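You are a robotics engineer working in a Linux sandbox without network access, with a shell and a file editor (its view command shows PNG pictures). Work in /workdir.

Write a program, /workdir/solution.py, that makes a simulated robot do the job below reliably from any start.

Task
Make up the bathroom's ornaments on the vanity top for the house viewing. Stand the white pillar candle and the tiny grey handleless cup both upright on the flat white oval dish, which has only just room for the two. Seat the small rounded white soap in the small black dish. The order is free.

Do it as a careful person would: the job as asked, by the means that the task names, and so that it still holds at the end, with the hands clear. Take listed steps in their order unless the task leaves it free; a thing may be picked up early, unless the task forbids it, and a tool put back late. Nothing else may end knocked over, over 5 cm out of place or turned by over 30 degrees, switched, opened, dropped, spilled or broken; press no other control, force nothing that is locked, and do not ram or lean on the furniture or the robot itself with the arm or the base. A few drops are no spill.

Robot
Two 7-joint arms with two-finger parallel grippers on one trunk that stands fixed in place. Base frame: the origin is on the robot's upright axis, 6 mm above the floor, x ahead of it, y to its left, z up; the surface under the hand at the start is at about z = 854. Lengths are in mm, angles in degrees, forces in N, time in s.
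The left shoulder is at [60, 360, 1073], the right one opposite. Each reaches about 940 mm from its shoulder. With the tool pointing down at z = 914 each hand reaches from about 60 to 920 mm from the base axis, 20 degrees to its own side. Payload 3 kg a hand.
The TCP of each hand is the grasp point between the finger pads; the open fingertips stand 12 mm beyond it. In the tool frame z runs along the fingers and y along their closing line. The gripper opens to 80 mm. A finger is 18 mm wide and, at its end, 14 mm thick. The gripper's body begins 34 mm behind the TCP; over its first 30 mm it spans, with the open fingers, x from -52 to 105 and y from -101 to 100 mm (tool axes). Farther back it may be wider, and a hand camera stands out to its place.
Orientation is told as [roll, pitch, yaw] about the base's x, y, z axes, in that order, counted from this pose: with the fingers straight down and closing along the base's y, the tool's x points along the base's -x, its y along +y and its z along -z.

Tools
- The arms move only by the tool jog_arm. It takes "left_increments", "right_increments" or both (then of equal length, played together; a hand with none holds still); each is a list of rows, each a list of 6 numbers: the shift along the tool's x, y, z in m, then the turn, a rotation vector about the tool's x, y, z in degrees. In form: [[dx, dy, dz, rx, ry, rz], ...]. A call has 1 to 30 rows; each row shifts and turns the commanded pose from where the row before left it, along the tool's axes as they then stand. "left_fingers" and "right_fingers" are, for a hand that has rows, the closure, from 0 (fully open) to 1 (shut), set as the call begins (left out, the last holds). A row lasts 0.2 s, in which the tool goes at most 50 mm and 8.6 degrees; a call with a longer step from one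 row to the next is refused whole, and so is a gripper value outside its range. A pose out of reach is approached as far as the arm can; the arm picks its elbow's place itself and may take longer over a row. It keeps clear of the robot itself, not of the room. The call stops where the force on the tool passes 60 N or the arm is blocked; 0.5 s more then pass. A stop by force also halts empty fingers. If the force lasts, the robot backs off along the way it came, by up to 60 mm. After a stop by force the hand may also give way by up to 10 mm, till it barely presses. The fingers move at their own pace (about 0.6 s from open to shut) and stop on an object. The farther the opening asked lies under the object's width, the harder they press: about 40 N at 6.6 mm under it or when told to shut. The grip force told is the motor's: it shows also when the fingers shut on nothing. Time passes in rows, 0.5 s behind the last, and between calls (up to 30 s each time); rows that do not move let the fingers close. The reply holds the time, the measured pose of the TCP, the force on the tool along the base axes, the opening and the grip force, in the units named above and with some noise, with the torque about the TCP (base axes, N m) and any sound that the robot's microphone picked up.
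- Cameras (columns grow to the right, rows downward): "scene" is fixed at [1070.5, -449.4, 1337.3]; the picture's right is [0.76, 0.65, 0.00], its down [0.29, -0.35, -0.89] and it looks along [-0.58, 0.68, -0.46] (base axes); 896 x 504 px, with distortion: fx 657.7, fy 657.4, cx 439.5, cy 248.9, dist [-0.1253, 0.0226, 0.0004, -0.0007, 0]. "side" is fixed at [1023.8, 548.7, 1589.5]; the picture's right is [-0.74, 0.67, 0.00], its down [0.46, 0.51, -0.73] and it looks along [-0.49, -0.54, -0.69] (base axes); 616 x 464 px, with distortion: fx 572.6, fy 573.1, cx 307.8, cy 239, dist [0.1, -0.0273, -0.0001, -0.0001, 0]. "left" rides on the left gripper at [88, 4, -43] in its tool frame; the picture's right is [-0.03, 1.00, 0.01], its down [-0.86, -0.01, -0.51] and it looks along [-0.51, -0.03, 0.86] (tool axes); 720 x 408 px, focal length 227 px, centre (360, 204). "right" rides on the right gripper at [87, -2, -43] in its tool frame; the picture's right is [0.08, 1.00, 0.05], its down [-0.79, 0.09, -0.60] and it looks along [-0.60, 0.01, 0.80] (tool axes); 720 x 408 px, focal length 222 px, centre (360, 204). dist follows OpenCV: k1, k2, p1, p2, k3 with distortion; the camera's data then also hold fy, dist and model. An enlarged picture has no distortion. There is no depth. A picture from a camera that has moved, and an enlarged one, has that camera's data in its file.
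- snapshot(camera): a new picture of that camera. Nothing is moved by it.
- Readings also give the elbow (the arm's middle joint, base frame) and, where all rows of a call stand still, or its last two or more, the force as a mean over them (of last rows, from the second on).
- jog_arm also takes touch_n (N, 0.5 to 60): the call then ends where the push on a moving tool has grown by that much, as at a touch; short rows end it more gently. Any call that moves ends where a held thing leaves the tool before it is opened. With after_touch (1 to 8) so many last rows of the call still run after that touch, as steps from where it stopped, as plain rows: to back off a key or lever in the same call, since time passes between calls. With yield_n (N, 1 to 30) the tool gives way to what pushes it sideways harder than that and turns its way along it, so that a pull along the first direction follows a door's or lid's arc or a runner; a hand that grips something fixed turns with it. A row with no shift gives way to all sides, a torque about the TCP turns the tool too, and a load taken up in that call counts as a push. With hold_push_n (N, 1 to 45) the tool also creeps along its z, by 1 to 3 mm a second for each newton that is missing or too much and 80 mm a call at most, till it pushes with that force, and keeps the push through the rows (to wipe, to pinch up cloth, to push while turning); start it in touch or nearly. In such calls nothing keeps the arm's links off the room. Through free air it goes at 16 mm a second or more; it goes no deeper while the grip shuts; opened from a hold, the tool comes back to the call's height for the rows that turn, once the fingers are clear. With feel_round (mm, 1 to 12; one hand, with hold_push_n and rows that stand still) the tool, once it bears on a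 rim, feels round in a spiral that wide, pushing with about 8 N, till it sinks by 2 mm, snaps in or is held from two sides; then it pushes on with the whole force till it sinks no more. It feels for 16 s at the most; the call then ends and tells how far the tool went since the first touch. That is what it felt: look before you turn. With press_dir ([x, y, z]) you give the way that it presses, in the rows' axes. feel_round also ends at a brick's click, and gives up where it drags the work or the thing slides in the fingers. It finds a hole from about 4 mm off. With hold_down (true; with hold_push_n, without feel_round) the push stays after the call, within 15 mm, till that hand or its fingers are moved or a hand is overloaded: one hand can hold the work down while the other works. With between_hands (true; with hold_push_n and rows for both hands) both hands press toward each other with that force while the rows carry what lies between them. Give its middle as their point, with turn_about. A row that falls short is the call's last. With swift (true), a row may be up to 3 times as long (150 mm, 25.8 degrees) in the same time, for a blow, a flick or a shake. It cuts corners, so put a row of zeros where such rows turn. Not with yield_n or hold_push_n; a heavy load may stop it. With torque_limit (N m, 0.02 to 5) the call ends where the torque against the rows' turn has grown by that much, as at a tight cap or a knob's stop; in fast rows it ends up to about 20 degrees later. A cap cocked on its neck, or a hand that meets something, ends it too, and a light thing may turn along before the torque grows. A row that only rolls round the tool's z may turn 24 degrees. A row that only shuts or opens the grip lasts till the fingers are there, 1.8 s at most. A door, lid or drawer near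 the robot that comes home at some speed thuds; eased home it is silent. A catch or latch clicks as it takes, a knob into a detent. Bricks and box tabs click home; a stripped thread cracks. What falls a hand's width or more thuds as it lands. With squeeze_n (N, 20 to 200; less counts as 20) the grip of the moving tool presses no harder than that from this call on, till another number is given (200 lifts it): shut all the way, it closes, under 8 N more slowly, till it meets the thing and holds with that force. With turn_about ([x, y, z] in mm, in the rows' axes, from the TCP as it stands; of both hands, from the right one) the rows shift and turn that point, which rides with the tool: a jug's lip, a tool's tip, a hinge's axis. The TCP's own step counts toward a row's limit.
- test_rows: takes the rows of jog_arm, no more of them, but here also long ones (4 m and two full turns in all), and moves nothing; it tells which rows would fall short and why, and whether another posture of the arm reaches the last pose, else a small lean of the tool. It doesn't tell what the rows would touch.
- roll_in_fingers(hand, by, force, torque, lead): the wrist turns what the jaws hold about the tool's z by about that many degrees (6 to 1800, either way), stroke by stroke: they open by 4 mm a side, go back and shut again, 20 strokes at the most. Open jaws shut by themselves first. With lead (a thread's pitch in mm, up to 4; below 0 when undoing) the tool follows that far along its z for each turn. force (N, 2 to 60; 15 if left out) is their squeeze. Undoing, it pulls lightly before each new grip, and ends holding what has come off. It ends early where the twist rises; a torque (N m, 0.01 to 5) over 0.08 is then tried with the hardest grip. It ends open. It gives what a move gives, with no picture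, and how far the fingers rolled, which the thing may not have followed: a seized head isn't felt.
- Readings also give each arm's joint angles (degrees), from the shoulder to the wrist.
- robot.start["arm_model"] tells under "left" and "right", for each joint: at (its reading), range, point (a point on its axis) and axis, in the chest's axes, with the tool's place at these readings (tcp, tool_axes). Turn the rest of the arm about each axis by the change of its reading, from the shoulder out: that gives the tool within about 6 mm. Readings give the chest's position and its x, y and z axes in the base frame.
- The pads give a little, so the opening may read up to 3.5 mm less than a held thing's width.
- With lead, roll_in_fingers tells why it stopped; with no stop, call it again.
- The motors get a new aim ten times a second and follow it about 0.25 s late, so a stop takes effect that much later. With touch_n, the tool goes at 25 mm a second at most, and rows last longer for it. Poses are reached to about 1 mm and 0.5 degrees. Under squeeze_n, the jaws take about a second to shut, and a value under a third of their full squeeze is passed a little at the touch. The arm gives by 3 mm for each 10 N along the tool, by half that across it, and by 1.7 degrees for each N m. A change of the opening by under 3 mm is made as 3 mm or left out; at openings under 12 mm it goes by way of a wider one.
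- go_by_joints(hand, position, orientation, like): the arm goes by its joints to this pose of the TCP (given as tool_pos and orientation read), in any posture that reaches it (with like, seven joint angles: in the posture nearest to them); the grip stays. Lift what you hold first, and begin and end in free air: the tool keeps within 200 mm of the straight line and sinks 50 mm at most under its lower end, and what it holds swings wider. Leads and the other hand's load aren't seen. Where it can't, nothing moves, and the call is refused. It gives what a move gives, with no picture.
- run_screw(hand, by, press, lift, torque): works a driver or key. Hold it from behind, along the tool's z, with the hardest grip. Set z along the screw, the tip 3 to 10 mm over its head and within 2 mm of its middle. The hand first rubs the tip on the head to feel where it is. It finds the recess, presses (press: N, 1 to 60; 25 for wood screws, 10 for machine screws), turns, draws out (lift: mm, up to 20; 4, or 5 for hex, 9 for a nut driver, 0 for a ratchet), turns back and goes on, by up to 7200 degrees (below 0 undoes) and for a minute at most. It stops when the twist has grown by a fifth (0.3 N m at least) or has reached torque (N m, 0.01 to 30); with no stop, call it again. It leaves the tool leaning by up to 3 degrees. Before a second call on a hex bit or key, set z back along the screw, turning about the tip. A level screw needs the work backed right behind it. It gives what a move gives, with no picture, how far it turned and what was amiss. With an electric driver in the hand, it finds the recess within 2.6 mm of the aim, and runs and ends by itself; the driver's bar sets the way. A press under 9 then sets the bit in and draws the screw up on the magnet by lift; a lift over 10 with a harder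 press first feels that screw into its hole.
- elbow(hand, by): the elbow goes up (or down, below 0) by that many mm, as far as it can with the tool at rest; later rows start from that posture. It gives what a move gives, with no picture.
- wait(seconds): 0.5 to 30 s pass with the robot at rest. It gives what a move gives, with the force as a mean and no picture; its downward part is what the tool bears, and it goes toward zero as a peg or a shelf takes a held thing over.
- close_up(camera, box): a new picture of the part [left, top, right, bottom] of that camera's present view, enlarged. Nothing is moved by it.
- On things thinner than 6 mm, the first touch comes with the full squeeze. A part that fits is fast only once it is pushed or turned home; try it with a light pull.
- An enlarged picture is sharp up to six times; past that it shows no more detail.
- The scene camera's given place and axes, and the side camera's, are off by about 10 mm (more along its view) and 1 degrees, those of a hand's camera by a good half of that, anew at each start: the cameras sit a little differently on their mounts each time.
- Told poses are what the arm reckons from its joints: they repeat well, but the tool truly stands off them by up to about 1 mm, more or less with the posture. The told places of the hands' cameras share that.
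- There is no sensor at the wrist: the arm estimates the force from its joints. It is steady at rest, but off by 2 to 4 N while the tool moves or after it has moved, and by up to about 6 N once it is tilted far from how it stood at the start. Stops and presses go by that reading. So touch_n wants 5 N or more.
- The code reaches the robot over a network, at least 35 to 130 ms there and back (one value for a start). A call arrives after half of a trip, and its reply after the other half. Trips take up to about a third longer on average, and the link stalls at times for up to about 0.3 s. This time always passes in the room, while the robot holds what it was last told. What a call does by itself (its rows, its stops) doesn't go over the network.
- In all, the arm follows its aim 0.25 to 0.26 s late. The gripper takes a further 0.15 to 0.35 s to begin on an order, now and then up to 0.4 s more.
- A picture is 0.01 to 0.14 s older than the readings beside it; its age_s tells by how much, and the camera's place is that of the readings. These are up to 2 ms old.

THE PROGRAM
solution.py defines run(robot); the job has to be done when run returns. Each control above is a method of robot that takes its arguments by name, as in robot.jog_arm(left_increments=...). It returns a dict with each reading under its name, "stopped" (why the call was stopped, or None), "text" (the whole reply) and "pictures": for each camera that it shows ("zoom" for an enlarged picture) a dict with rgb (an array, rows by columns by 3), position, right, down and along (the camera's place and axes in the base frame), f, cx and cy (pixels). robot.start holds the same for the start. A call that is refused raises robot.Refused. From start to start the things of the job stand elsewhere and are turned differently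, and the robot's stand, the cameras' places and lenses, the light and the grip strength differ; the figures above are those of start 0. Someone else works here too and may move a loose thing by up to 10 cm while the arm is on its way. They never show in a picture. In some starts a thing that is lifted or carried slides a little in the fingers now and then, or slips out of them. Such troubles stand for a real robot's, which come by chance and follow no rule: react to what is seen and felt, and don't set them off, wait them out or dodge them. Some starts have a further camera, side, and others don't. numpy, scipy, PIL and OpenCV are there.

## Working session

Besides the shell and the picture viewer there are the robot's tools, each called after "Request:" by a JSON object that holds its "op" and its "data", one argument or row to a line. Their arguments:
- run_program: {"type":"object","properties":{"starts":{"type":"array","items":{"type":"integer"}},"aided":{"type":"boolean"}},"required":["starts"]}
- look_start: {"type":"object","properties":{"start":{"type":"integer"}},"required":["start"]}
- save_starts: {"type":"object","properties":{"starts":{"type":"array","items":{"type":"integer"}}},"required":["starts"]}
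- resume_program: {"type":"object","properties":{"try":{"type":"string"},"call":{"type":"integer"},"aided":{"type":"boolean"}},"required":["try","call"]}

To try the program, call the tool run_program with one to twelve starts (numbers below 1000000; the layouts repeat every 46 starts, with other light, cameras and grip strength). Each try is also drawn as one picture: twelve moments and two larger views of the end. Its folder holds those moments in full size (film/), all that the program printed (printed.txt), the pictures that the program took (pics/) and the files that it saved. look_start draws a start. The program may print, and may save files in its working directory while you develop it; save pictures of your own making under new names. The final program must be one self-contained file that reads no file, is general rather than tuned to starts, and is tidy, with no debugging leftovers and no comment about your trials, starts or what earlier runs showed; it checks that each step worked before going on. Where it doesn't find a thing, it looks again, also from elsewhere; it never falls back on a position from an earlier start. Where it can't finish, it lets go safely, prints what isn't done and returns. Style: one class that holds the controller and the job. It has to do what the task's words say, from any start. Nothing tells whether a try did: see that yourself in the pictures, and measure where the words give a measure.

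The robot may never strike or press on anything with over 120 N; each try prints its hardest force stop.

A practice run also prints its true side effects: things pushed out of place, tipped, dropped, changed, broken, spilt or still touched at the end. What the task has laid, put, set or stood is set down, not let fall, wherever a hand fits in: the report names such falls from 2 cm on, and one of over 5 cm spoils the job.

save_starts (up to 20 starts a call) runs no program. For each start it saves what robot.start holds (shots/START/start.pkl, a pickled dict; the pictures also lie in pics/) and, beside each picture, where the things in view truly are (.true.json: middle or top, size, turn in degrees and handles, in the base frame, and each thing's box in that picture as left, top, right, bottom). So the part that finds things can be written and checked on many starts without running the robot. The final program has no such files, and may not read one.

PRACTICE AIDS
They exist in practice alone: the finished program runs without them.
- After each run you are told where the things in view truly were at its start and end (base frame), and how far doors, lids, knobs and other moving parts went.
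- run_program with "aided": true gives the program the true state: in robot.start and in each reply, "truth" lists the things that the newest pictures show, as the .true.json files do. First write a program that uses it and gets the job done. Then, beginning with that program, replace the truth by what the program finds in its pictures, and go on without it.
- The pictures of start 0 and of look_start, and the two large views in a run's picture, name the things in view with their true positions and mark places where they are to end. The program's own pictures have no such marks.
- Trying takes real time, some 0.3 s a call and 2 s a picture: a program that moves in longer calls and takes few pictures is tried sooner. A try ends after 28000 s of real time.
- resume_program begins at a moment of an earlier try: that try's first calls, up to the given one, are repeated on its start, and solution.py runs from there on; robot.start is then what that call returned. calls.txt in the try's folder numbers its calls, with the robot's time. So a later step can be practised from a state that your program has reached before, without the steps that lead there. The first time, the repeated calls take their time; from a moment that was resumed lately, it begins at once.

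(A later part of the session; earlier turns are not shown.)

View /workdir/dev/m1.jpg

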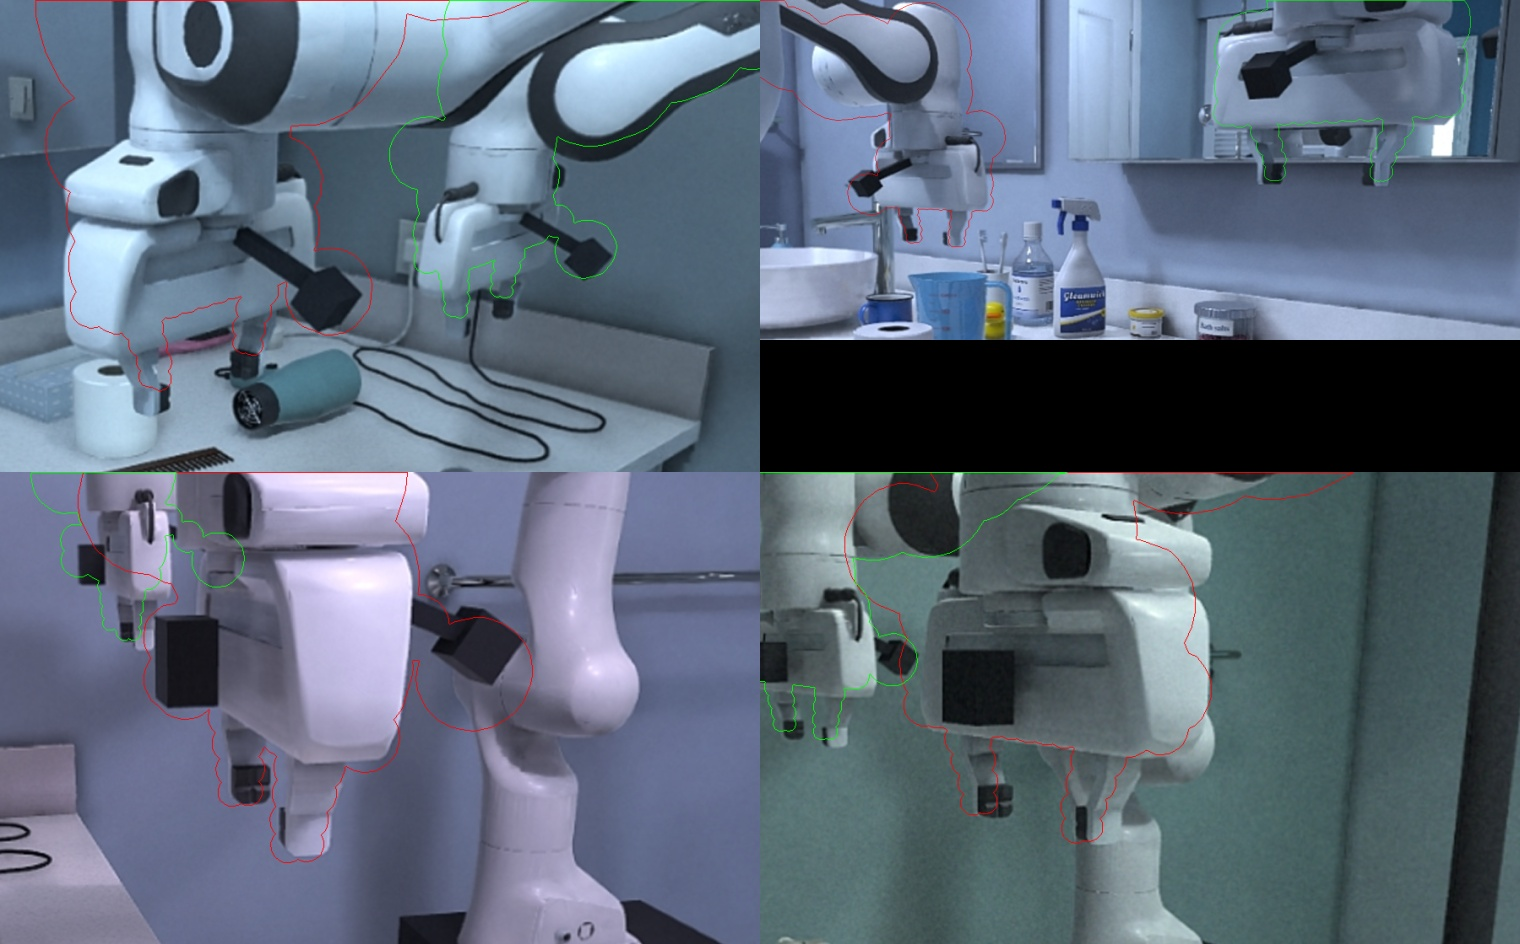

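```bash
cd /workdir && ls && wc -l src/* dev/* 2>/dev/null; cat src/a_head.py src/b_move.py
```

```text
__pycache__
dev
pics
runs
shots
solution.py
src
start0
   163 src/a_head.py
   154 src/b_move.py
   337 src/c_see.py
   337 src/d_job.py
     4 dev/build.sh
     5 dev/ed.py
    58 dev/harness.py
  1145 dev/m1.jpg
  1536 dev/m2.jpg
    15 dev/mont.py
    43 dev/off.py
    19 dev/ov.py
    85 dev/p1.py
    35 dev/p2.py
    17 dev/p3.py
    23 dev/p4.py
   991 dev/sol.py
    11 dev/summ.py
    35 dev/survey_prog.py
  5013 total
"""Stand the candle and the cup on the oval dish and seat the soap in the black dish.

The vanity top is finely speckled and the ornaments are smooth. Matching the speckle between
pictures calibrates the hand cameras and tells where each of them sees bare top. That gives the
outlines of the ornaments and a height map of everything else, in which the moves are planned.

A tool pose is [x, y, z, yaw, tilt] in mm and degrees; the tilt is about the fingers' closing
line and lifts the camera's side of the hand.
"""
from itertools import combinations, permutations, product
from types import SimpleNamespace

import cv2
import numpy as np
from scipy import ndimage
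from scipy.spatial.transform import Rotation

SIDE = {"left": 1, "right": -1}
UP = np.array([0.0, 0.0, 1.0])
TOOL_DOWN = np.diag([-1.0, 1.0, -1.0])

# The map of the top has 1 mm cells, rows along x and columns along y.
MAP_ORIGIN = np.array([380.0, -700.0])
MAP_SHAPE = (760, 1400)
VOXEL = 4
TALLEST = 272
LAYERS = (0.0, 6.0)  # heights of the bare top and of a cloth that lies on it

# Nominal shapes: rings of (height, half length, half width), and how square the rings are.
SHAPES = {
    "oval dish": ([(0, 45, 20), (11, 60, 35)], 2.8),
    "black dish": ([(0, 28, 25.5), (4, 31, 28.5), (11, 33.5, 31)], 3.0),
    "candle": ([(0, 23.5, 23.5), (2, 24.7, 24.7), (66, 24.7, 24.7), (72, 22.5, 22.5)], 2.0),
    "cup": ([(0, 16.5, 16.5), (3, 18.3, 18.3), (52, 20.8, 20.8)], 2.0),
    "soap": ([(0, 13, 11), (5, 21, 17.5), (12, 24.3, 20.6), (19, 25, 21.3), (27, 23.7, 20.3),
              (33, 19.5, 17), (37, 8, 7)], 2.4),
}

# Poses from which the right hand surveys the top: x, y, yaw, tilt. The left one mirrors them.
SURVEY = [[(520, -450, 0, 0), (520, -270, 0, -10), (520, -90, 0, 0)],
          [(640, -120, -70, 0), (690, -290, 10, 5), (660, -430, 90, 0)],
          [(800, -450, 180, 20), (790, -270, 180, 12), (790, -90, 180, 25)]]
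SURVEY_Z = 1175.0
NOMINAL_TOP = 858.0

# Ways in which a fit may change a thing; see VanityJob.fit.
ON_TOP = np.diag([5, 5, 0, 0, 0, 0.3, 0.04, 0.04])[[0, 1, 5, 6, 7]]
ANYHOW = np.diag([5, 5, 3, 0.1, 0.1, 0.3, 0, 0])[:6]

HOMES = {"cup": "oval dish", "candle": "oval dish", "soap": "black dish"}
SEATS = {"candle": 0.37, "cup": -0.49, "soap": 0.0}  # along the dish, in its half lengths
DISH_FLOOR = 4.0

# Grips, as shares of the thing's height, and tilts to try: for it standing, and for it lying.
GRIP_HEIGHTS = {"candle": ((0.76, 0.86), (0.65,)), "cup": ((0.7, 0.86), (0.7,)), "soap": ((0.66,),)}
TILTS = ((0, 10, -10, 20, -20, 30, 40), (30, 40, 50, 55, 60, -20, -30))
APPROACH_GAP = 24
RELEASE_GAP = 12
HOVER = 75
RELAY_COST = 10
SQUEEZE = 30
FULL_OPENING = 80

UPPER_ARM, FOREARM, FOREARM_KINK = 326.6, 392.8, 0.212
WRIST_OFFSET, HAND_LENGTH = 88.0, 207.0
STRETCH = 700.0  # the farthest that the wrist is taken from the shoulder
ROLL_RANGE = (-197, 107)

# Balls that cover a finger (outward from its pad, z, radius), the hand (in the tool's axes) and
# the arm (from the wrist along the forearm, the wrist's hinge, its offset and the tool).
FINGER = [(7, 7, 7), (8, -4, 8), (13, -16, 9), (18, -28, 10)]
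HAND_BALLS = np.array(
    [(x, y, -45, 12) for x in (-10, 10) for y in range(-90, 91, 15)]
    + [(0, y, z, 30) for z in (-68, -98) for y in range(-75, 76, 25)]
    + [(-40, y, z, 14) for y in (-10, 10) for z in (-54, -72)]
    + [(94, 0, -54, 25), (65, 0, -75, 14), (45, 0, -90, 14), (0, 0, -135, 52)]
    + [(-45, y, -128, 32) for y in (-45, 45)], float)
ARM_BALLS = np.array(
    [(0, 0, 88, 20, 55), (0, 0, 88, -30, 55), (0, 0, 44, 0, 55), (0, 0, 0, 0, 60),
     (0, 75, 0, 0, 60), (-60, 85, 0, 0, 50), (-120, 70, 0, 0, 52), (-170, 40, 0, 0, 62),
     (-225, 0, 0, 0, 72), (-290, 0, 0, 0, 75)], float)


def blur(image, sigma):
    return cv2.GaussianBlur(image, (0, 0), sigma)


def disc(radius):
    return cv2.getStructuringElement(cv2.MORPH_ELLIPSE, (2 * radius + 1, 2 * radius + 1))


def unit(vectors):
    return vectors / (np.linalg.norm(vectors, axis=-1, keepdims=True) + 1e-9)


def turn(degrees):
    return Rotation.from_rotvec(degrees, degrees=True).as_matrix()


def changed(record, **fields):
    return SimpleNamespace(**{**vars(record), **fields})


# A thing is a named shape with a foot point, axes, and a scale across and along its own z.

def make_thing(name, foot, axes, scale=(1.0, 1.0)):
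    return SimpleNamespace(name=name, foot=np.array(foot, float), axes=axes,
                           scale=np.array(scale), score=0.0)


def extent(thing):
    """Half length, half width and height."""
    return np.max(SHAPES[thing.name][0], axis=0)[[1, 2, 0]] * thing.scale[[0, 0, 1]]


def middle(thing):
    return thing.foot + thing.axes[:, 2] * extent(thing)[2] / 2


def lean(thing):
    return np.degrees(np.arccos(np.clip(thing.axes[2, 2], -1, 1)))


def surface(thing, count=48):
    """Points on the thing's rings."""
    rings, power = SHAPES[thing.name]
    angles = np.arange(count) * 2 * np.pi / count
    ring = np.c_[np.cos(angles), np.sin(angles), np.ones(count)]
    ring[:, :2] /= np.linalg.norm(ring[:, :2], power, axis=1, keepdims=True)
    points = np.vstack([ring * (a, b, z) for z, a, b in rings]) * thing.scale[[0, 0, 1]]
    return thing.foot + points @ thing.axes.T


def distance_to(thing, points):
    """Signed distance of points from the rounded prism that holds the thing."""
    a, b, height = extent(thing)
    corner = b * (2 / SHAPES[thing.name][1]) ** 0.8
    local = np.abs((points - middle(thing)) @ thing.axes)
    across = np.linalg.norm(np.maximum(local[..., :2] - (a - corner, b - corner), 0), axis=-1)
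    across, along = across - corner, local[..., 2] - height / 2
    return (np.hypot(np.maximum(across, 0), np.maximum(along, 0))
            + np.minimum(np.maximum(across, along), 0))


def outline(thing, eye, count=120):
    """Evenly spread points of the thing's silhouette as seen from eye, and outward normals."""
    rays = surface(thing) - eye
    sight = unit(middle(thing) - eye)
    plane = np.linalg.svd(sight[None])[2][1:]
    flat = (rays @ plane.T / (rays @ sight)[:, None]).astype(np.float32)
    hull = cv2.convexHull(flat * 1000, returnPoints=False)[:, 0]
    hull = np.r_[hull, hull[0]]
    arc = np.r_[0, np.cumsum(np.linalg.norm(np.diff(flat[hull], axis=0), axis=1))]
    at = np.interp((np.arange(count) + 0.5) * arc[-1] / count, arc, np.arange(len(hull)))
    first, second = rays[hull[at.astype(int)]], rays[hull[at.astype(int) + 1]]
    normals = unit(np.cross(first, second))
    normals *= -np.sign(normals @ sight)[:, None]
    return eye + first + (at % 1)[:, None] * (second - first), normals


def covers(thing, eye, points):
    """Which points lie within the thing's silhouette."""
    return ((points - eye) @ outline(thing, eye, 32)[1].T).max(axis=-1) < 2


def frames(poses):
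    """The tool's axes at one pose or at many."""
    return Rotation.from_euler("ZY", poses[..., 3:], degrees=True).as_matrix() @ TOOL_DOWN


def raised(poses, by):
    return poses + (0, 0, by, 0, 0)


def steps_between(first, second, stride):
    change = np.subtract(second, first)
    return int(max(np.linalg.norm(change[:3]) / stride, np.linalg.norm(change[3:]) / 7)) + 1


def polyline(corners, stride):
    """Poses along the corners, the first left out, no more than one row's step apart."""
    return np.vstack([np.linspace(a, b, steps_between(a, b, stride) + 1)[1:]
                      for a, b in zip(corners, corners[1:])])


def finger_balls(opening):
    """Balls (x, y, z, radius) that cover the fingers, in the tool's axes."""
    return np.array([(x, side * (opening / 2 + y), z, radius) for side in (-1, 1)
                     for x in (-4, 4) for y, z, radius in FINGER])


class VanityJob:
    """Sees, plans and moves. A step that fails raises RuntimeError, and the job looks anew."""

    def __init__(self, robot):
        self.robot = robot
        self.readings = robot.start
        self.shoulder = {hand: np.add(robot.start["chest position"], model["point"][0])
                         for hand, model in robot.start["arm_model"].items()}
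        self.top = NOMINAL_TOP
        self.mount = {hand: np.zeros(6) for hand in SIDE}
        self.pattern = None  # for each layer, the weighted sum of textures and the weights
        self.room = None  # for each voxel, the distance from the nearest obstacle
        self.elbow_room = None  # for each cell, the distance from the end of the bare top
        self.things = {}
        self.sizes = {}
        self.hold = None
        self.candle_end = None

    # ---- The arm ----

    def bearing(self, hand, poses):
        away = poses[..., :2] - self.shoulder[hand][:2]
        return np.degrees(np.arctan2(away[..., 1], away[..., 0]))

    def tool(self, hand):
        """The measured position and axes of the tool."""
        axes = Rotation.from_euler("xyz", self.readings[f"{hand}_orientation"], degrees=True)
        return np.array(self.readings[f"{hand}_tool_pos"]), axes.as_matrix() @ TOOL_DOWN

    def pose(self, hand):
        """The measured pose, its yaw counted the way round that the last joint has turned."""
        position = self.tool(hand)[0]
        _, tilt, yaw = self.readings[f"{hand}_orientation"]
        rough = self.bearing(hand, position) + SIDE[hand] * self.readings[f"{hand}_joint angles"][6]
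        return np.r_[position, yaw + 360 * round((rough - yaw) / 360), tilt]

    def posture(self, hand, poses):
        """The arm, elbow up, at each pose: its overreach, whether the wrist can, and its balls."""
        axes = frames(poses)
        along = axes[:, :, 2]
        knuckle = poses[:, :3] - HAND_LENGTH * along
        outward = unit((knuckle - self.shoulder[hand]) * (1, 1, 0))
        for _ in range(6):
            wrist = knuckle - WRIST_OFFSET * outward
            line = unit(wrist - self.shoulder[hand])
            span = np.linalg.norm(wrist - self.shoulder[hand], axis=1, keepdims=True)
            dip = np.arccos(np.clip((span ** 2 + FOREARM ** 2 - UPPER_ARM ** 2)
                                    / (2 * span * FOREARM), -1, 1)) + FOREARM_KINK
            forearm = np.cos(dip) * line - np.sin(dip) * unit(UP - line * line[:, 2:])
            bend = (forearm * along).sum(axis=1, keepdims=True)
            outward = unit(outward + unit(forearm - bend * along))
        hinge = np.cross(outward, along)
        roll = np.degrees(np.arctan2(-(axes[:, :, 0] * hinge).sum(axis=1),
                                     -(axes[:, :, 0] * outward).sum(axis=1)))
        roll += 360 * np.round((poses[:, 3] - self.bearing(hand, poses) - roll) / 360)
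        able = ((ROLL_RANGE[0] < SIDE[hand] * roll) & (SIDE[hand] * roll < ROLL_RANGE[1])
                & (bend[:, 0] < 0.96) & ((hinge * unit(np.cross(UP, line))).sum(axis=1) > 0.3))
        directions = np.stack([forearm, hinge, outward, along], axis=1)
        return span[:, 0] - STRETCH, able, wrist[:, None] + ARM_BALLS[:, :4] @ directions

    def within_reach(self, hand, path):
        """The path, drawn in toward the shoulder wherever the arm would be overstretched."""
        path = path.copy()
        for _ in range(3):
            excess = np.maximum(self.posture(hand, path)[0], 0)
            path[:, :2] -= excess[:, None] * unit(path[:, :2] - self.shoulder[hand][:2])
        return path

    def jog(self, paths, **options):
        """Play up to 30 poses for each hand in paths; tell why the call stopped, if it did."""
        for hand, path in paths.items():
            position, axes = self.tool(hand)
            rows = []
            for pose, goal in zip(path, frames(path)):
                spin = Rotation.from_matrix(axes.T @ goal).as_rotvec(degrees=True)
                rows.append(np.r_[(pose[:3] - position) @ axes / 1000, spin].tolist())
                position, axes = pose[:3], goal
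            options[f"{hand}_increments"] = rows
        try:
            self.readings = self.robot.jog_arm(**options)
        except self.robot.Refused as refusal:
            raise RuntimeError(f"a move was refused: {refusal}") from refusal
        return self.readings["stopped"]

    def follow(self, paths, rest=2, **options):
        """Go along paths of equal length, and check the arrival and the grip."""
        paths = {hand: np.vstack([path] + [path[-1]] * rest) for hand, path in paths.items()}
        for first in range(0, max(map(len, paths.values())), 30):
            part = {hand: path[first:first + 30] for hand, path in paths.items()}
            stopped = self.jog(part, **options)
            self.check_grip()
            for hand, path in part.items():
                miss = self.pose(hand) - path[-1]
                if np.linalg.norm(miss[:3]) > 6 or np.abs(miss[3:]).max() > 3:
                    raise RuntimeError(f"the {hand} hand fell short: {stopped}")

    def go(self, hand, pose, stride=25, **options):
        self.follow({hand: polyline([self.pose(hand), pose], stride)}, **options)

    def set_fingers(self, hand, opening):
        self.jog({hand: np.tile(self.pose(hand), (5, 1))}, squeeze_n=SQUEEZE,
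                 **{f"{hand}_fingers": float(np.clip(1 - opening / FULL_OPENING, 0, 1))})

    def opening(self, hand):
        return self.readings[f"{hand}_finger_gap"]

    def check_grip(self):
        if self.hold and self.opening(self.hold.hand) < self.hold.width - 12:
            name, self.hold = self.hold.thing.name, None
            raise RuntimeError(f"the {name} slipped out of the fingers")

    def glide(self, goals, rest=2):
        """Take empty hands up, and then above everything to their goals."""
        for hand in goals:
            pose = self.pose(hand)
            if pose[2] < SURVEY_Z - 10:
                high = self.within_reach(hand, raised(pose, SURVEY_Z - pose[2])[None])[0]
                self.follow({hand: self.within_reach(hand, polyline([pose, high], 30))}, 0)
        count = max(steps_between(self.pose(hand), goal, 35) for hand, goal in goals.items())
        self.follow({hand: self.within_reach(hand, np.linspace(self.pose(hand), goal, count + 1)[1:])
                     for hand, goal in goals.items()}, rest)

    def park(self, *hands):
        goals = {hand: np.array([400, 440 * SIDE[hand], SURVEY_Z, 0, 0]) for hand in hands}
        if any(np.abs(self.pose(hand) - goal).max() > 10 for hand, goal in goals.items()):
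            self.glide(goals, 0)
```

```bash
cd /workdir && cat src/c_see.py
```

```text
    # ---- Pictures and the map of the top ----

    def photograph(self, hand, rows=2):
        """A view of the hand's camera, stitched from threefold enlargements."""
        total = np.zeros((396 * rows + 12, 2112, 3), np.float32)
        weight = np.zeros((*total.shape[:2], 1), np.float32)
        fade = np.outer(*(np.minimum(np.minimum(np.arange(n), np.arange(n)[::-1]) + 0.5, 24)
                          for n in (408, 720)))[..., None].astype(np.float32)
        pictures = []
        for top, left in product(range(0, 132 * rows, 132), (232, 0, 464)):
            reply = self.robot.close_up(camera=hand, box=[left + 8, top, left + 248, top + 136])
            pictures.append(reply["pictures"]["zoom"])
            tile = pictures[-1]["rgb"].astype(np.float32) + 1
            part = np.s_[3 * top:3 * top + 408, 3 * left:3 * left + 720]
            shared = weight[part][..., 0] > 0
            if shared.any():
                tile *= np.median(total[part][shared] / weight[part][shared] / tile[shared], axis=0)
            total[part] += tile * fade
            weight[part] += fade
        first, colour = pictures[0], total / weight
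        eye = np.mean([p["position"] for p in pictures], axis=0)
        axes = np.mean([np.c_[p["right"], p["down"], p["along"]] for p in pictures], axis=0)
        lens = np.array([[first["f"], 0, first["cx"] + 695.5], [0, first["f"], first["cy"] - 0.5],
                         [0, 0, 1]])
        view = SimpleNamespace(hand=hand, told=(eye, Rotation.from_matrix(axes).as_matrix()),
                               lens=lens, shade=np.log(colour.mean(axis=2) + 8),
                               colour=np.log(cv2.pyrDown(cv2.pyrDown(colour)) + 8), bare=None)
        self.correct(view, self.mount[hand])
        return view

    @staticmethod
    def correct(view, error):
        """Apply a shift and a turn, in the camera's own axes, to its told place."""
        eye, axes = view.told
        view.eye, view.axes = eye + axes @ error[:3], axes @ turn(error[3:])

    @staticmethod
    def pixels(view, points):
        """Columns and rows of points in a view, and which of them lie in the picture."""
        rays = (points - view.eye) @ view.axes @ view.lens.T
        at = (rays[..., :2] / np.maximum(rays[..., 2:], 1e-3)).astype(np.float32)
        limit = np.array(view.shade.shape[::-1], np.float32) - 1
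        return np.clip(at, 0, limit), ((at > 0) & (at < limit)).all(axis=-1) & (rays[..., 2] > 1)

    def texture(self, view, height=0.0):
        """The view's fine detail laid onto the map at a height, and the cells that it covers."""
        corner = np.r_[MAP_ORIGIN, self.top + height] - view.eye
        warp = view.lens @ view.axes.T @ np.c_[(0, 1, 0), (1, 0, 0), corner]
        shade = blur(view.shade, 0.35 * view.lens[0, 0] / -corner[2])
        flat = cv2.warpPerspective(shade, warp, MAP_SHAPE[::-1],
                                   flags=cv2.INTER_LINEAR | cv2.WARP_INVERSE_MAP)
        rows, columns = np.ogrid[:MAP_SHAPE[0], :MAP_SHAPE[1]]
        ahead = warp[2, 0] * columns + warp[2, 1] * rows + warp[2, 2] > 0
        steep = np.hypot(rows + corner[0], columns + corner[1]) < -2.2 * corner[2]
        covered = cv2.erode(((flat > 1) & ahead & steep).astype(np.uint8), disc(2)) > 0
        detail = np.clip(flat - cv2.medianBlur(cv2.medianBlur(flat, 5), 5), -0.12, 0.06) * covered
        return (detail - blur(detail, 2.5)) * covered, covered

    def matches(self, first, second, reach, step, half=20):
        """Pairs of points on the top at which two textures show the same patch."""
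        pairs = []
        edge = half + reach
        for row, column in product(*(range(edge, n - edge, step) for n in MAP_SHAPE)):
            patch = first[row - half:row + half + 1, column - half:column + half + 1]
            area = second[row - edge:row + edge + 1, column - edge:column + edge + 1]
            if (patch == 0).mean() > 0.1 or second[row, column] == 0:
                continue
            score = cv2.matchTemplate(np.clip(area, -0.03, 0.03) + 1e-3,
                                      np.clip(patch, -0.03, 0.03), cv2.TM_CCORR_NORMED)
            _, best, _, (j, i) = cv2.minMaxLoc(score)
            if best < 0.35 or not (0 < i < 2 * reach and 0 < j < 2 * reach):
                continue
            fine = [(a - c) / (2 * (a - 2 * b + c) - 1e-9)
                    for a, b, c in (score[i - 1:i + 2, j], score[i, j - 1:j + 2])]
            score[max(i - 3, 0):i + 4, max(j - 3, 0):j + 4] = 0
            if score.max() < 0.5 * best:
                point = np.r_[MAP_ORIGIN + (row, column), self.top]
                pairs.append((point, point + (i + fine[0] - reach, j + fine[1] - reach, 0)))
        return np.reshape(pairs, (-1, 2, 3))

    @staticmethod
    def adjust(gaps, spreads):
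        """The unknowns, of the given usual sizes, that close most of the gaps (n by 2, mm)."""
        values = np.zeros(len(spreads))
        for tolerance in (100, 8, 3, 1, 0.5, 0.3, 0.3):
            gap = gaps(values)
            trust = np.repeat(3 / (1 + (gap ** 2).sum(axis=1) / tolerance ** 2), 2)
            slopes = np.array([(gaps(values + step) - gap).ravel() * 1e3 * trust
                               for step in np.eye(len(values)) * 1e-3])
            values -= np.linalg.solve(slopes @ slopes.T + np.diag(spreads ** -2.0),
                                      slopes @ (gap.ravel() * trust) + values / spreads ** 2)
        return values

    def calibrate(self, views, reach):
        """Find the cameras' mounting errors and the top's height from overlapping views."""
        textures = [self.texture(view)[0] for view in views]
        owners, rays = [], []
        for pair in combinations(range(len(views)), 2):
            if np.linalg.norm(views[pair[0]].eye - views[pair[1]].eye) < 450:
                for points in self.matches(textures[pair[0]], textures[pair[1]], reach, 80):
                    owners.append(pair)
                    rays.append([(p - views[k].eye) @ views[k].axes for k, p in zip(pair, points)])
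        if len(rays) < 40:
            raise RuntimeError("the top's pattern cannot be made out")
        owners, rays = np.array(owners), np.array(rays)
        hands = [list(SIDE).index(view.hand) for view in views]

        def gaps(values):
            errors = values[1:].reshape(-1, 6)
            for view, error in zip(views, errors[hands] + errors[2:]):
                self.correct(view, error)
            eyes = np.array([view.eye for view in views])[owners]
            sights = np.einsum("nkij,nkj->nki", np.array([v.axes for v in views])[owners], rays)
            hits = eyes + sights * (self.top + values[0] - eyes[..., 2:]) / sights[..., 2:]
            return hits[:, 0, :2] - hits[:, 1, :2]

        values = self.adjust(gaps, np.r_[30, np.repeat([6, 0.6] * 2 + [0.5, 0.06] * len(views), 3)])
        gaps(values)
        self.top += values[0]
        self.mount = dict(zip(SIDE, values[1:13].reshape(2, 6)))

    def register(self, view):
        """Take the arm's small error of the moment out of a view by matching it to the map."""
        total, weight = self.pattern[0]
        pairs = self.matches(self.texture(view)[0], total / (weight + 0.2), 6, 30)
        if len(pairs) < 8:
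            return
        rays = (pairs[:, 0] - view.eye) @ view.axes

        def gaps(error):
            self.correct(view, self.mount[view.hand] + error)
            return self.shadow(view, view.eye + rays @ view.axes.T) - pairs[:, 1, :2]

        gaps(self.adjust(gaps, np.repeat([0.5, 0.06], 3)))

    def shadow(self, view, points):
        """Where the sight lines through points meet the top."""
        sights = points - view.eye
        drop = np.minimum(sights[..., 2:], -1e-3)
        return view.eye[:2] + sights[..., :2] * (self.top - view.eye[2]) / drop

    def mark_bare(self, views):
        """Mark in each view where it shows the pattern that the others show there too."""
        for layer, height in enumerate(LAYERS):
            textures, covered = zip(*(self.texture(view, height) for view in views))
            window = 3.0 if layer else 2.0
            weights = [c / (1 + (blur(t * t, window) / 0.025 ** 2) ** 2)
                       for t, c in zip(textures, covered)]
            for last in (False, False, False, True):
                total = self.pattern[layer][0] + sum(w * t for w, t in zip(weights, textures))
                weight = self.pattern[layer][1] + sum(weights)
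                if last:
                    break
                for k, own in enumerate(textures):
                    others = (total - weights[k] * own) / (weight - weights[k] + 0.2)
                    likeness = (2 * blur(own * others, window)
                                / (blur(own * own + others * others, window) + 6e-5))
                    weights[k] = np.clip((likeness - 0.2) / 0.4, 0, 1) * covered[k]
            self.pattern[layer] = total, weight
            for view, agreed, cells in zip(views, weights, covered):
                bare = cv2.morphologyEx((blur(agreed, window - 1) > 0.45).astype(np.uint8),
                                        cv2.MORPH_OPEN, disc(14 if layer else 3))
                _, labels, sizes, _ = cv2.connectedComponentsWithStats(bare)
                bare &= sizes[labels, cv2.CC_STAT_AREA] > 400
                if layer:
                    cloth = self.section(view, bare, height, 1, 0)
                    view.bare |= (cv2.morphologyEx(view.bare | cloth, cv2.MORPH_CLOSE, disc(7))
                                  & cv2.dilate(cloth, disc(14)))
                else:
                    view.bare, view.covered = bare, cells.astype(np.uint8)

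    def section(self, view, image, height, cell, way=cv2.WARP_INVERSE_MAP):
        """Carry a map along the view's sight lines from the top up to a height, or back."""
        ratio = 1 / max(1 - height / (view.eye[2] - self.top), 1e-3)
        row, column = (view.eye[:2] - MAP_ORIGIN - (cell - 1) / 2) / cell * (1 - ratio)
        return cv2.warpAffine(image, np.array([[ratio, 0, column], [0, ratio, row]]),
                              image.shape[1::-1], flags=cv2.INTER_LINEAR | way)

    def carve(self, views, ceiling):
        """For each voxel: how many views see bare top through it, and how many look through it."""
        heights = range(0, ceiling, VOXEL)
        counts = np.zeros((len(heights), *(n // VOXEL for n in MAP_SHAPE), 2), np.float32)
        for view in views:
            masks = np.dstack([view.bare & view.covered, view.covered]).astype(np.float32)
            masks = cv2.resize(masks, counts.shape[2:0:-1], interpolation=cv2.INTER_AREA)
            for level, height in enumerate(heights):
                counts[level] += self.section(view, masks, height, VOXEL)
        return counts[..., 0], counts[..., 1]

    def voxels(self, points):
        """Level, row and column of points, as fractions."""
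        return np.roll(points - np.r_[MAP_ORIGIN + (VOXEL - 1) / 2, self.top], 1, axis=-1) / VOXEL

    def cells(self):
        """The points of the top under the voxels."""
        rows, columns = np.mgrid[:MAP_SHAPE[0]:VOXEL, :MAP_SHAPE[1]:VOXEL] + (VOXEL - 1) / 2
        return np.dstack([rows, columns, 0 * rows]) + np.r_[MAP_ORIGIN, self.top]

    def map_obstacles(self, free, seen):
        """Keep the distance from all that stands on the top and is no part of the job."""
        solid = free < 0.55 + 0.08 * seen
        bare = cv2.morphologyEx((free[0] > 1.5).astype(np.uint8), cv2.MORPH_OPEN, disc(4))
        worktop = cv2.fillConvexPoly(np.zeros_like(bare), cv2.convexHull(cv2.findNonZero(bare)), 1)
        others = cv2.erode(worktop, disc(2)) > 0
        for thing in self.things.values():
            own = distance_to(thing, self.cells() + UP * (middle(thing)[2] - self.top)) < 9
            others &= ~own
            bare |= own
        self.elbow_room = cv2.distanceTransform(bare, cv2.DIST_L2, 5) * VOXEL
        levels = np.arange(len(solid) + 16)[:, None, None]
        heights = (np.cumprod(solid[2:], axis=0).sum(axis=0) * others).astype(np.uint8)
        heights = cv2.morphologyEx(heights, cv2.MORPH_OPEN, disc(1))
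        standing = (levels[:len(solid)] < heights + 2) & (heights > 0)
        overhanging = solid & others & (seen > 2.5)
        overhanging &= levels[:len(solid)] < cv2.dilate(heights, disc(14))
        body = ndimage.binary_propagation(standing, mask=standing | overhanging)
        heights = (body * (levels[:len(solid)] + 1)).max(axis=0)
        x, y, _ = np.moveaxis(self.cells(), -1, 0)
        heights[(worktop == 0) & ((x > 700) | (np.abs(y) > 660))] = len(solid)
        self.room = (ndimage.distance_transform_edt(levels >= heights) * VOXEL).astype(np.float32)

    # ---- Finding the things ----

    def profiles(self, thing, view, offsets):
        """Edge strength and bareness along lines across the thing's outline in a view."""
        points, normals = outline(thing, view.eye)
        lines = points[:, None] + offsets[:, None] * normals[:, None]
        at, inside = self.pixels(view, lines)
        shade = cv2.remap(view.shade, at, None, cv2.INTER_LINEAR)
        step = offsets[1] - offsets[0]
        slope = ndimage.gaussian_filter(shade, (1, 0.35 / step), (0, 1), mode=("wrap", "nearest"))
        # The white dish's rim is brighter than what lies beyond it; a shadow's edge is not.
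        slope = np.maximum(-slope, 0 if thing.name == "oval dish" else slope) / step
        usable = inside[:, np.abs(offsets) < 4].all(axis=1)
        bare, on_top = np.zeros_like(shade), np.zeros_like(usable)
        if view.bare is not None:
            cells = (self.shadow(view, lines) - MAP_ORIGIN)[..., ::-1].astype(np.float32)
            bare = cv2.remap(view.bare, cells, None, cv2.INTER_NEAREST).astype(np.float32)
            on_top = cv2.remap(view.covered, cells, None, cv2.INTER_NEAREST).all(axis=1)
        for other in self.things.values():
            if other.name != thing.name and np.linalg.norm(other.foot - thing.foot) < 200:
                on_top &= ~covers(other, view.eye, lines[:, -1])
                nearer = (middle(other) - points) @ unit(middle(other) - view.eye) < 0
                if "dish" in thing.name or "dish" not in other.name:
                    usable &= ~(covers(other, view.eye, points) & nearer)
        return SimpleNamespace(points=points, normals=normals, edge=slope / (slope + 0.05),
                               bare=bare, usable=usable, on_top=on_top & usable)

    def gather(self, thing, views, offsets):
        """The usable profiles of all views together."""
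        parts = [vars(self.profiles(thing, view, offsets)) for view in views]
        return SimpleNamespace(**{key: np.concatenate([p[key][p["usable"]] for p in parts])
                                  for key in parts[0]})

    def fit(self, thing, views, freedom, widths=(5, 4, 3, 2, 1.3, 0.9, 0.9)):
        """Move a thing onto its outlines.

        Each row of freedom is one way in which it may change, by a usual amount:
        a shift (3), a turn about its middle (3, radians) and a growth (across, along).
        """
        offsets = np.arange(-10, 10.1, 0.25)
        spent = np.zeros(len(freedom))
        for width in widths:
            seen = self.gather(thing, views, offsets)
            border = ndimage.gaussian_filter1d(seen.bare, 8, axis=1, order=1, mode="nearest") * 20
            evidence = np.exp(7 * seen.edge + 2.5 * border * seen.on_top[:, None])
            belief = evidence * np.exp(-0.5 * (offsets / width) ** 2)
            belief /= belief.sum(axis=1, keepdims=True)
            shift = belief @ offsets
            trust = 0.1 * (belief * seen.edge).sum(axis=1) / (belief @ offsets ** 2 - shift ** 2 + 0.5)
            centre = middle(thing)
            growth = ((seen.points - thing.foot) @ thing.axes) * (seen.normals @ thing.axes)
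            slopes = np.c_[seen.normals, np.cross(seen.points - centre, seen.normals),
                           growth[:, :2].sum(axis=1), growth[:, 2]] @ freedom.T
            amount = np.linalg.solve(slopes.T * trust @ slopes + np.eye(len(freedom)),
                                     slopes.T @ (trust * shift) - spent)
            spent += amount
            step = amount @ freedom
            spin = turn(np.degrees(step[3:6]))
            thing = changed(thing, foot=centre + step[:3] + spin @ (thing.foot - centre),
                            axes=spin @ thing.axes, scale=thing.scale * (1 + step[6:]))
        return self.judge(thing, views)

    def judge(self, thing, views):
        """Score a thing: an edge along its outline, bare top outside of it and none inside."""
        offsets = np.arange(-8, 8.1, 0.25)
        seen = self.gather(thing, views, offsets)
        bare = seen.bare[seen.on_top]
        edge = seen.edge[:, np.abs(offsets) <= 1].max(axis=1).sum() / (len(seen.edge) + 10)
        clear = bare[:, offsets > 5].max(axis=1)
        upper = clear[seen.normals[seen.on_top, 2] > 0.35]
        around = clear.sum() / (len(bare) + 10)
        outside = (around + (upper.sum() + 5 * around) / (len(upper) + 5)) / 2
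        inside = bare[:, offsets < -6].mean(axis=1).sum() / (len(bare) + 10)
        return changed(thing, edge=edge, outside=outside, inside=inside,
                       score=edge + outside - 5 * inside)

    def tone(self, thing, views):
        """Log brightness and tint of the thing's upper face against the bare top around it."""
        ring = surface(thing, 12)[-12:]
        centre = ring.mean(axis=0)
        face = centre + 0.6 * (ring - centre)
        around = np.r_[middle(thing)[:2], self.top] + (extent(thing)[0] + 25) * turn(
            np.outer(np.arange(0, 360, 15), UP))[:, 0]
        rows, columns = np.clip(around[:, :2] - MAP_ORIGIN, 0, np.subtract(MAP_SHAPE, 1)).astype(int).T
        ratios = []
        for view in views:
            colours = []
            for points in (face, around[view.bare[rows, columns] > 0]):
                at, inside = self.pixels(view, points)
                at = (at[inside] / 4).astype(int)
                colours.append(view.colour[at[:, 1], at[:, 0]])
            if min(map(len, colours)) > 4:
                ratios.append(np.median(colours[0], axis=0) - np.median(colours[1], axis=0))
        ratio = np.median(ratios, axis=0) if ratios else np.zeros(3)
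        return ratio.mean(), np.ptp(ratio)

    def candidates(self, models, free, seen, allowed, count):
        """The places where one of the models best fills the space that no view saw through."""
        share = np.pad(free / (seen + 0.1), ((0, 0), (20, 20), (20, 20)))
        scores = []
        for model in models:
            skin = surface(model, 12)
            away = unit(skin - middle(model))
            score = np.zeros(free.shape[1:], np.float32)
            for points, worth in ((skin + 9 * away, 1), (skin - 6 * away, -2),
                                  ((skin + 2 * middle(model)) / 3, -2)):
                for row, column, level in np.round(points / VOXEL).astype(int) + (20, 20, 0):
                    score += worth / len(skin) * share[max(level, 0), row:row + score.shape[0],
                                                       column:column + score.shape[1]]
            scores.append(score)
        best, cells = np.max(scores, axis=0) * allowed, self.cells()
        peaks = np.argwhere((best == ndimage.maximum_filter(best, 9)) & (best > 0.1))
        peaks = sorted(map(tuple, peaks), key=lambda peak: -best[peak])[:count]
        chosen = [models[np.argmax([score[peak] for score in scores])] for peak in peaks]
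        return [changed(model, foot=model.foot + cells[peak]) for model, peak in zip(chosen, peaks)]
```

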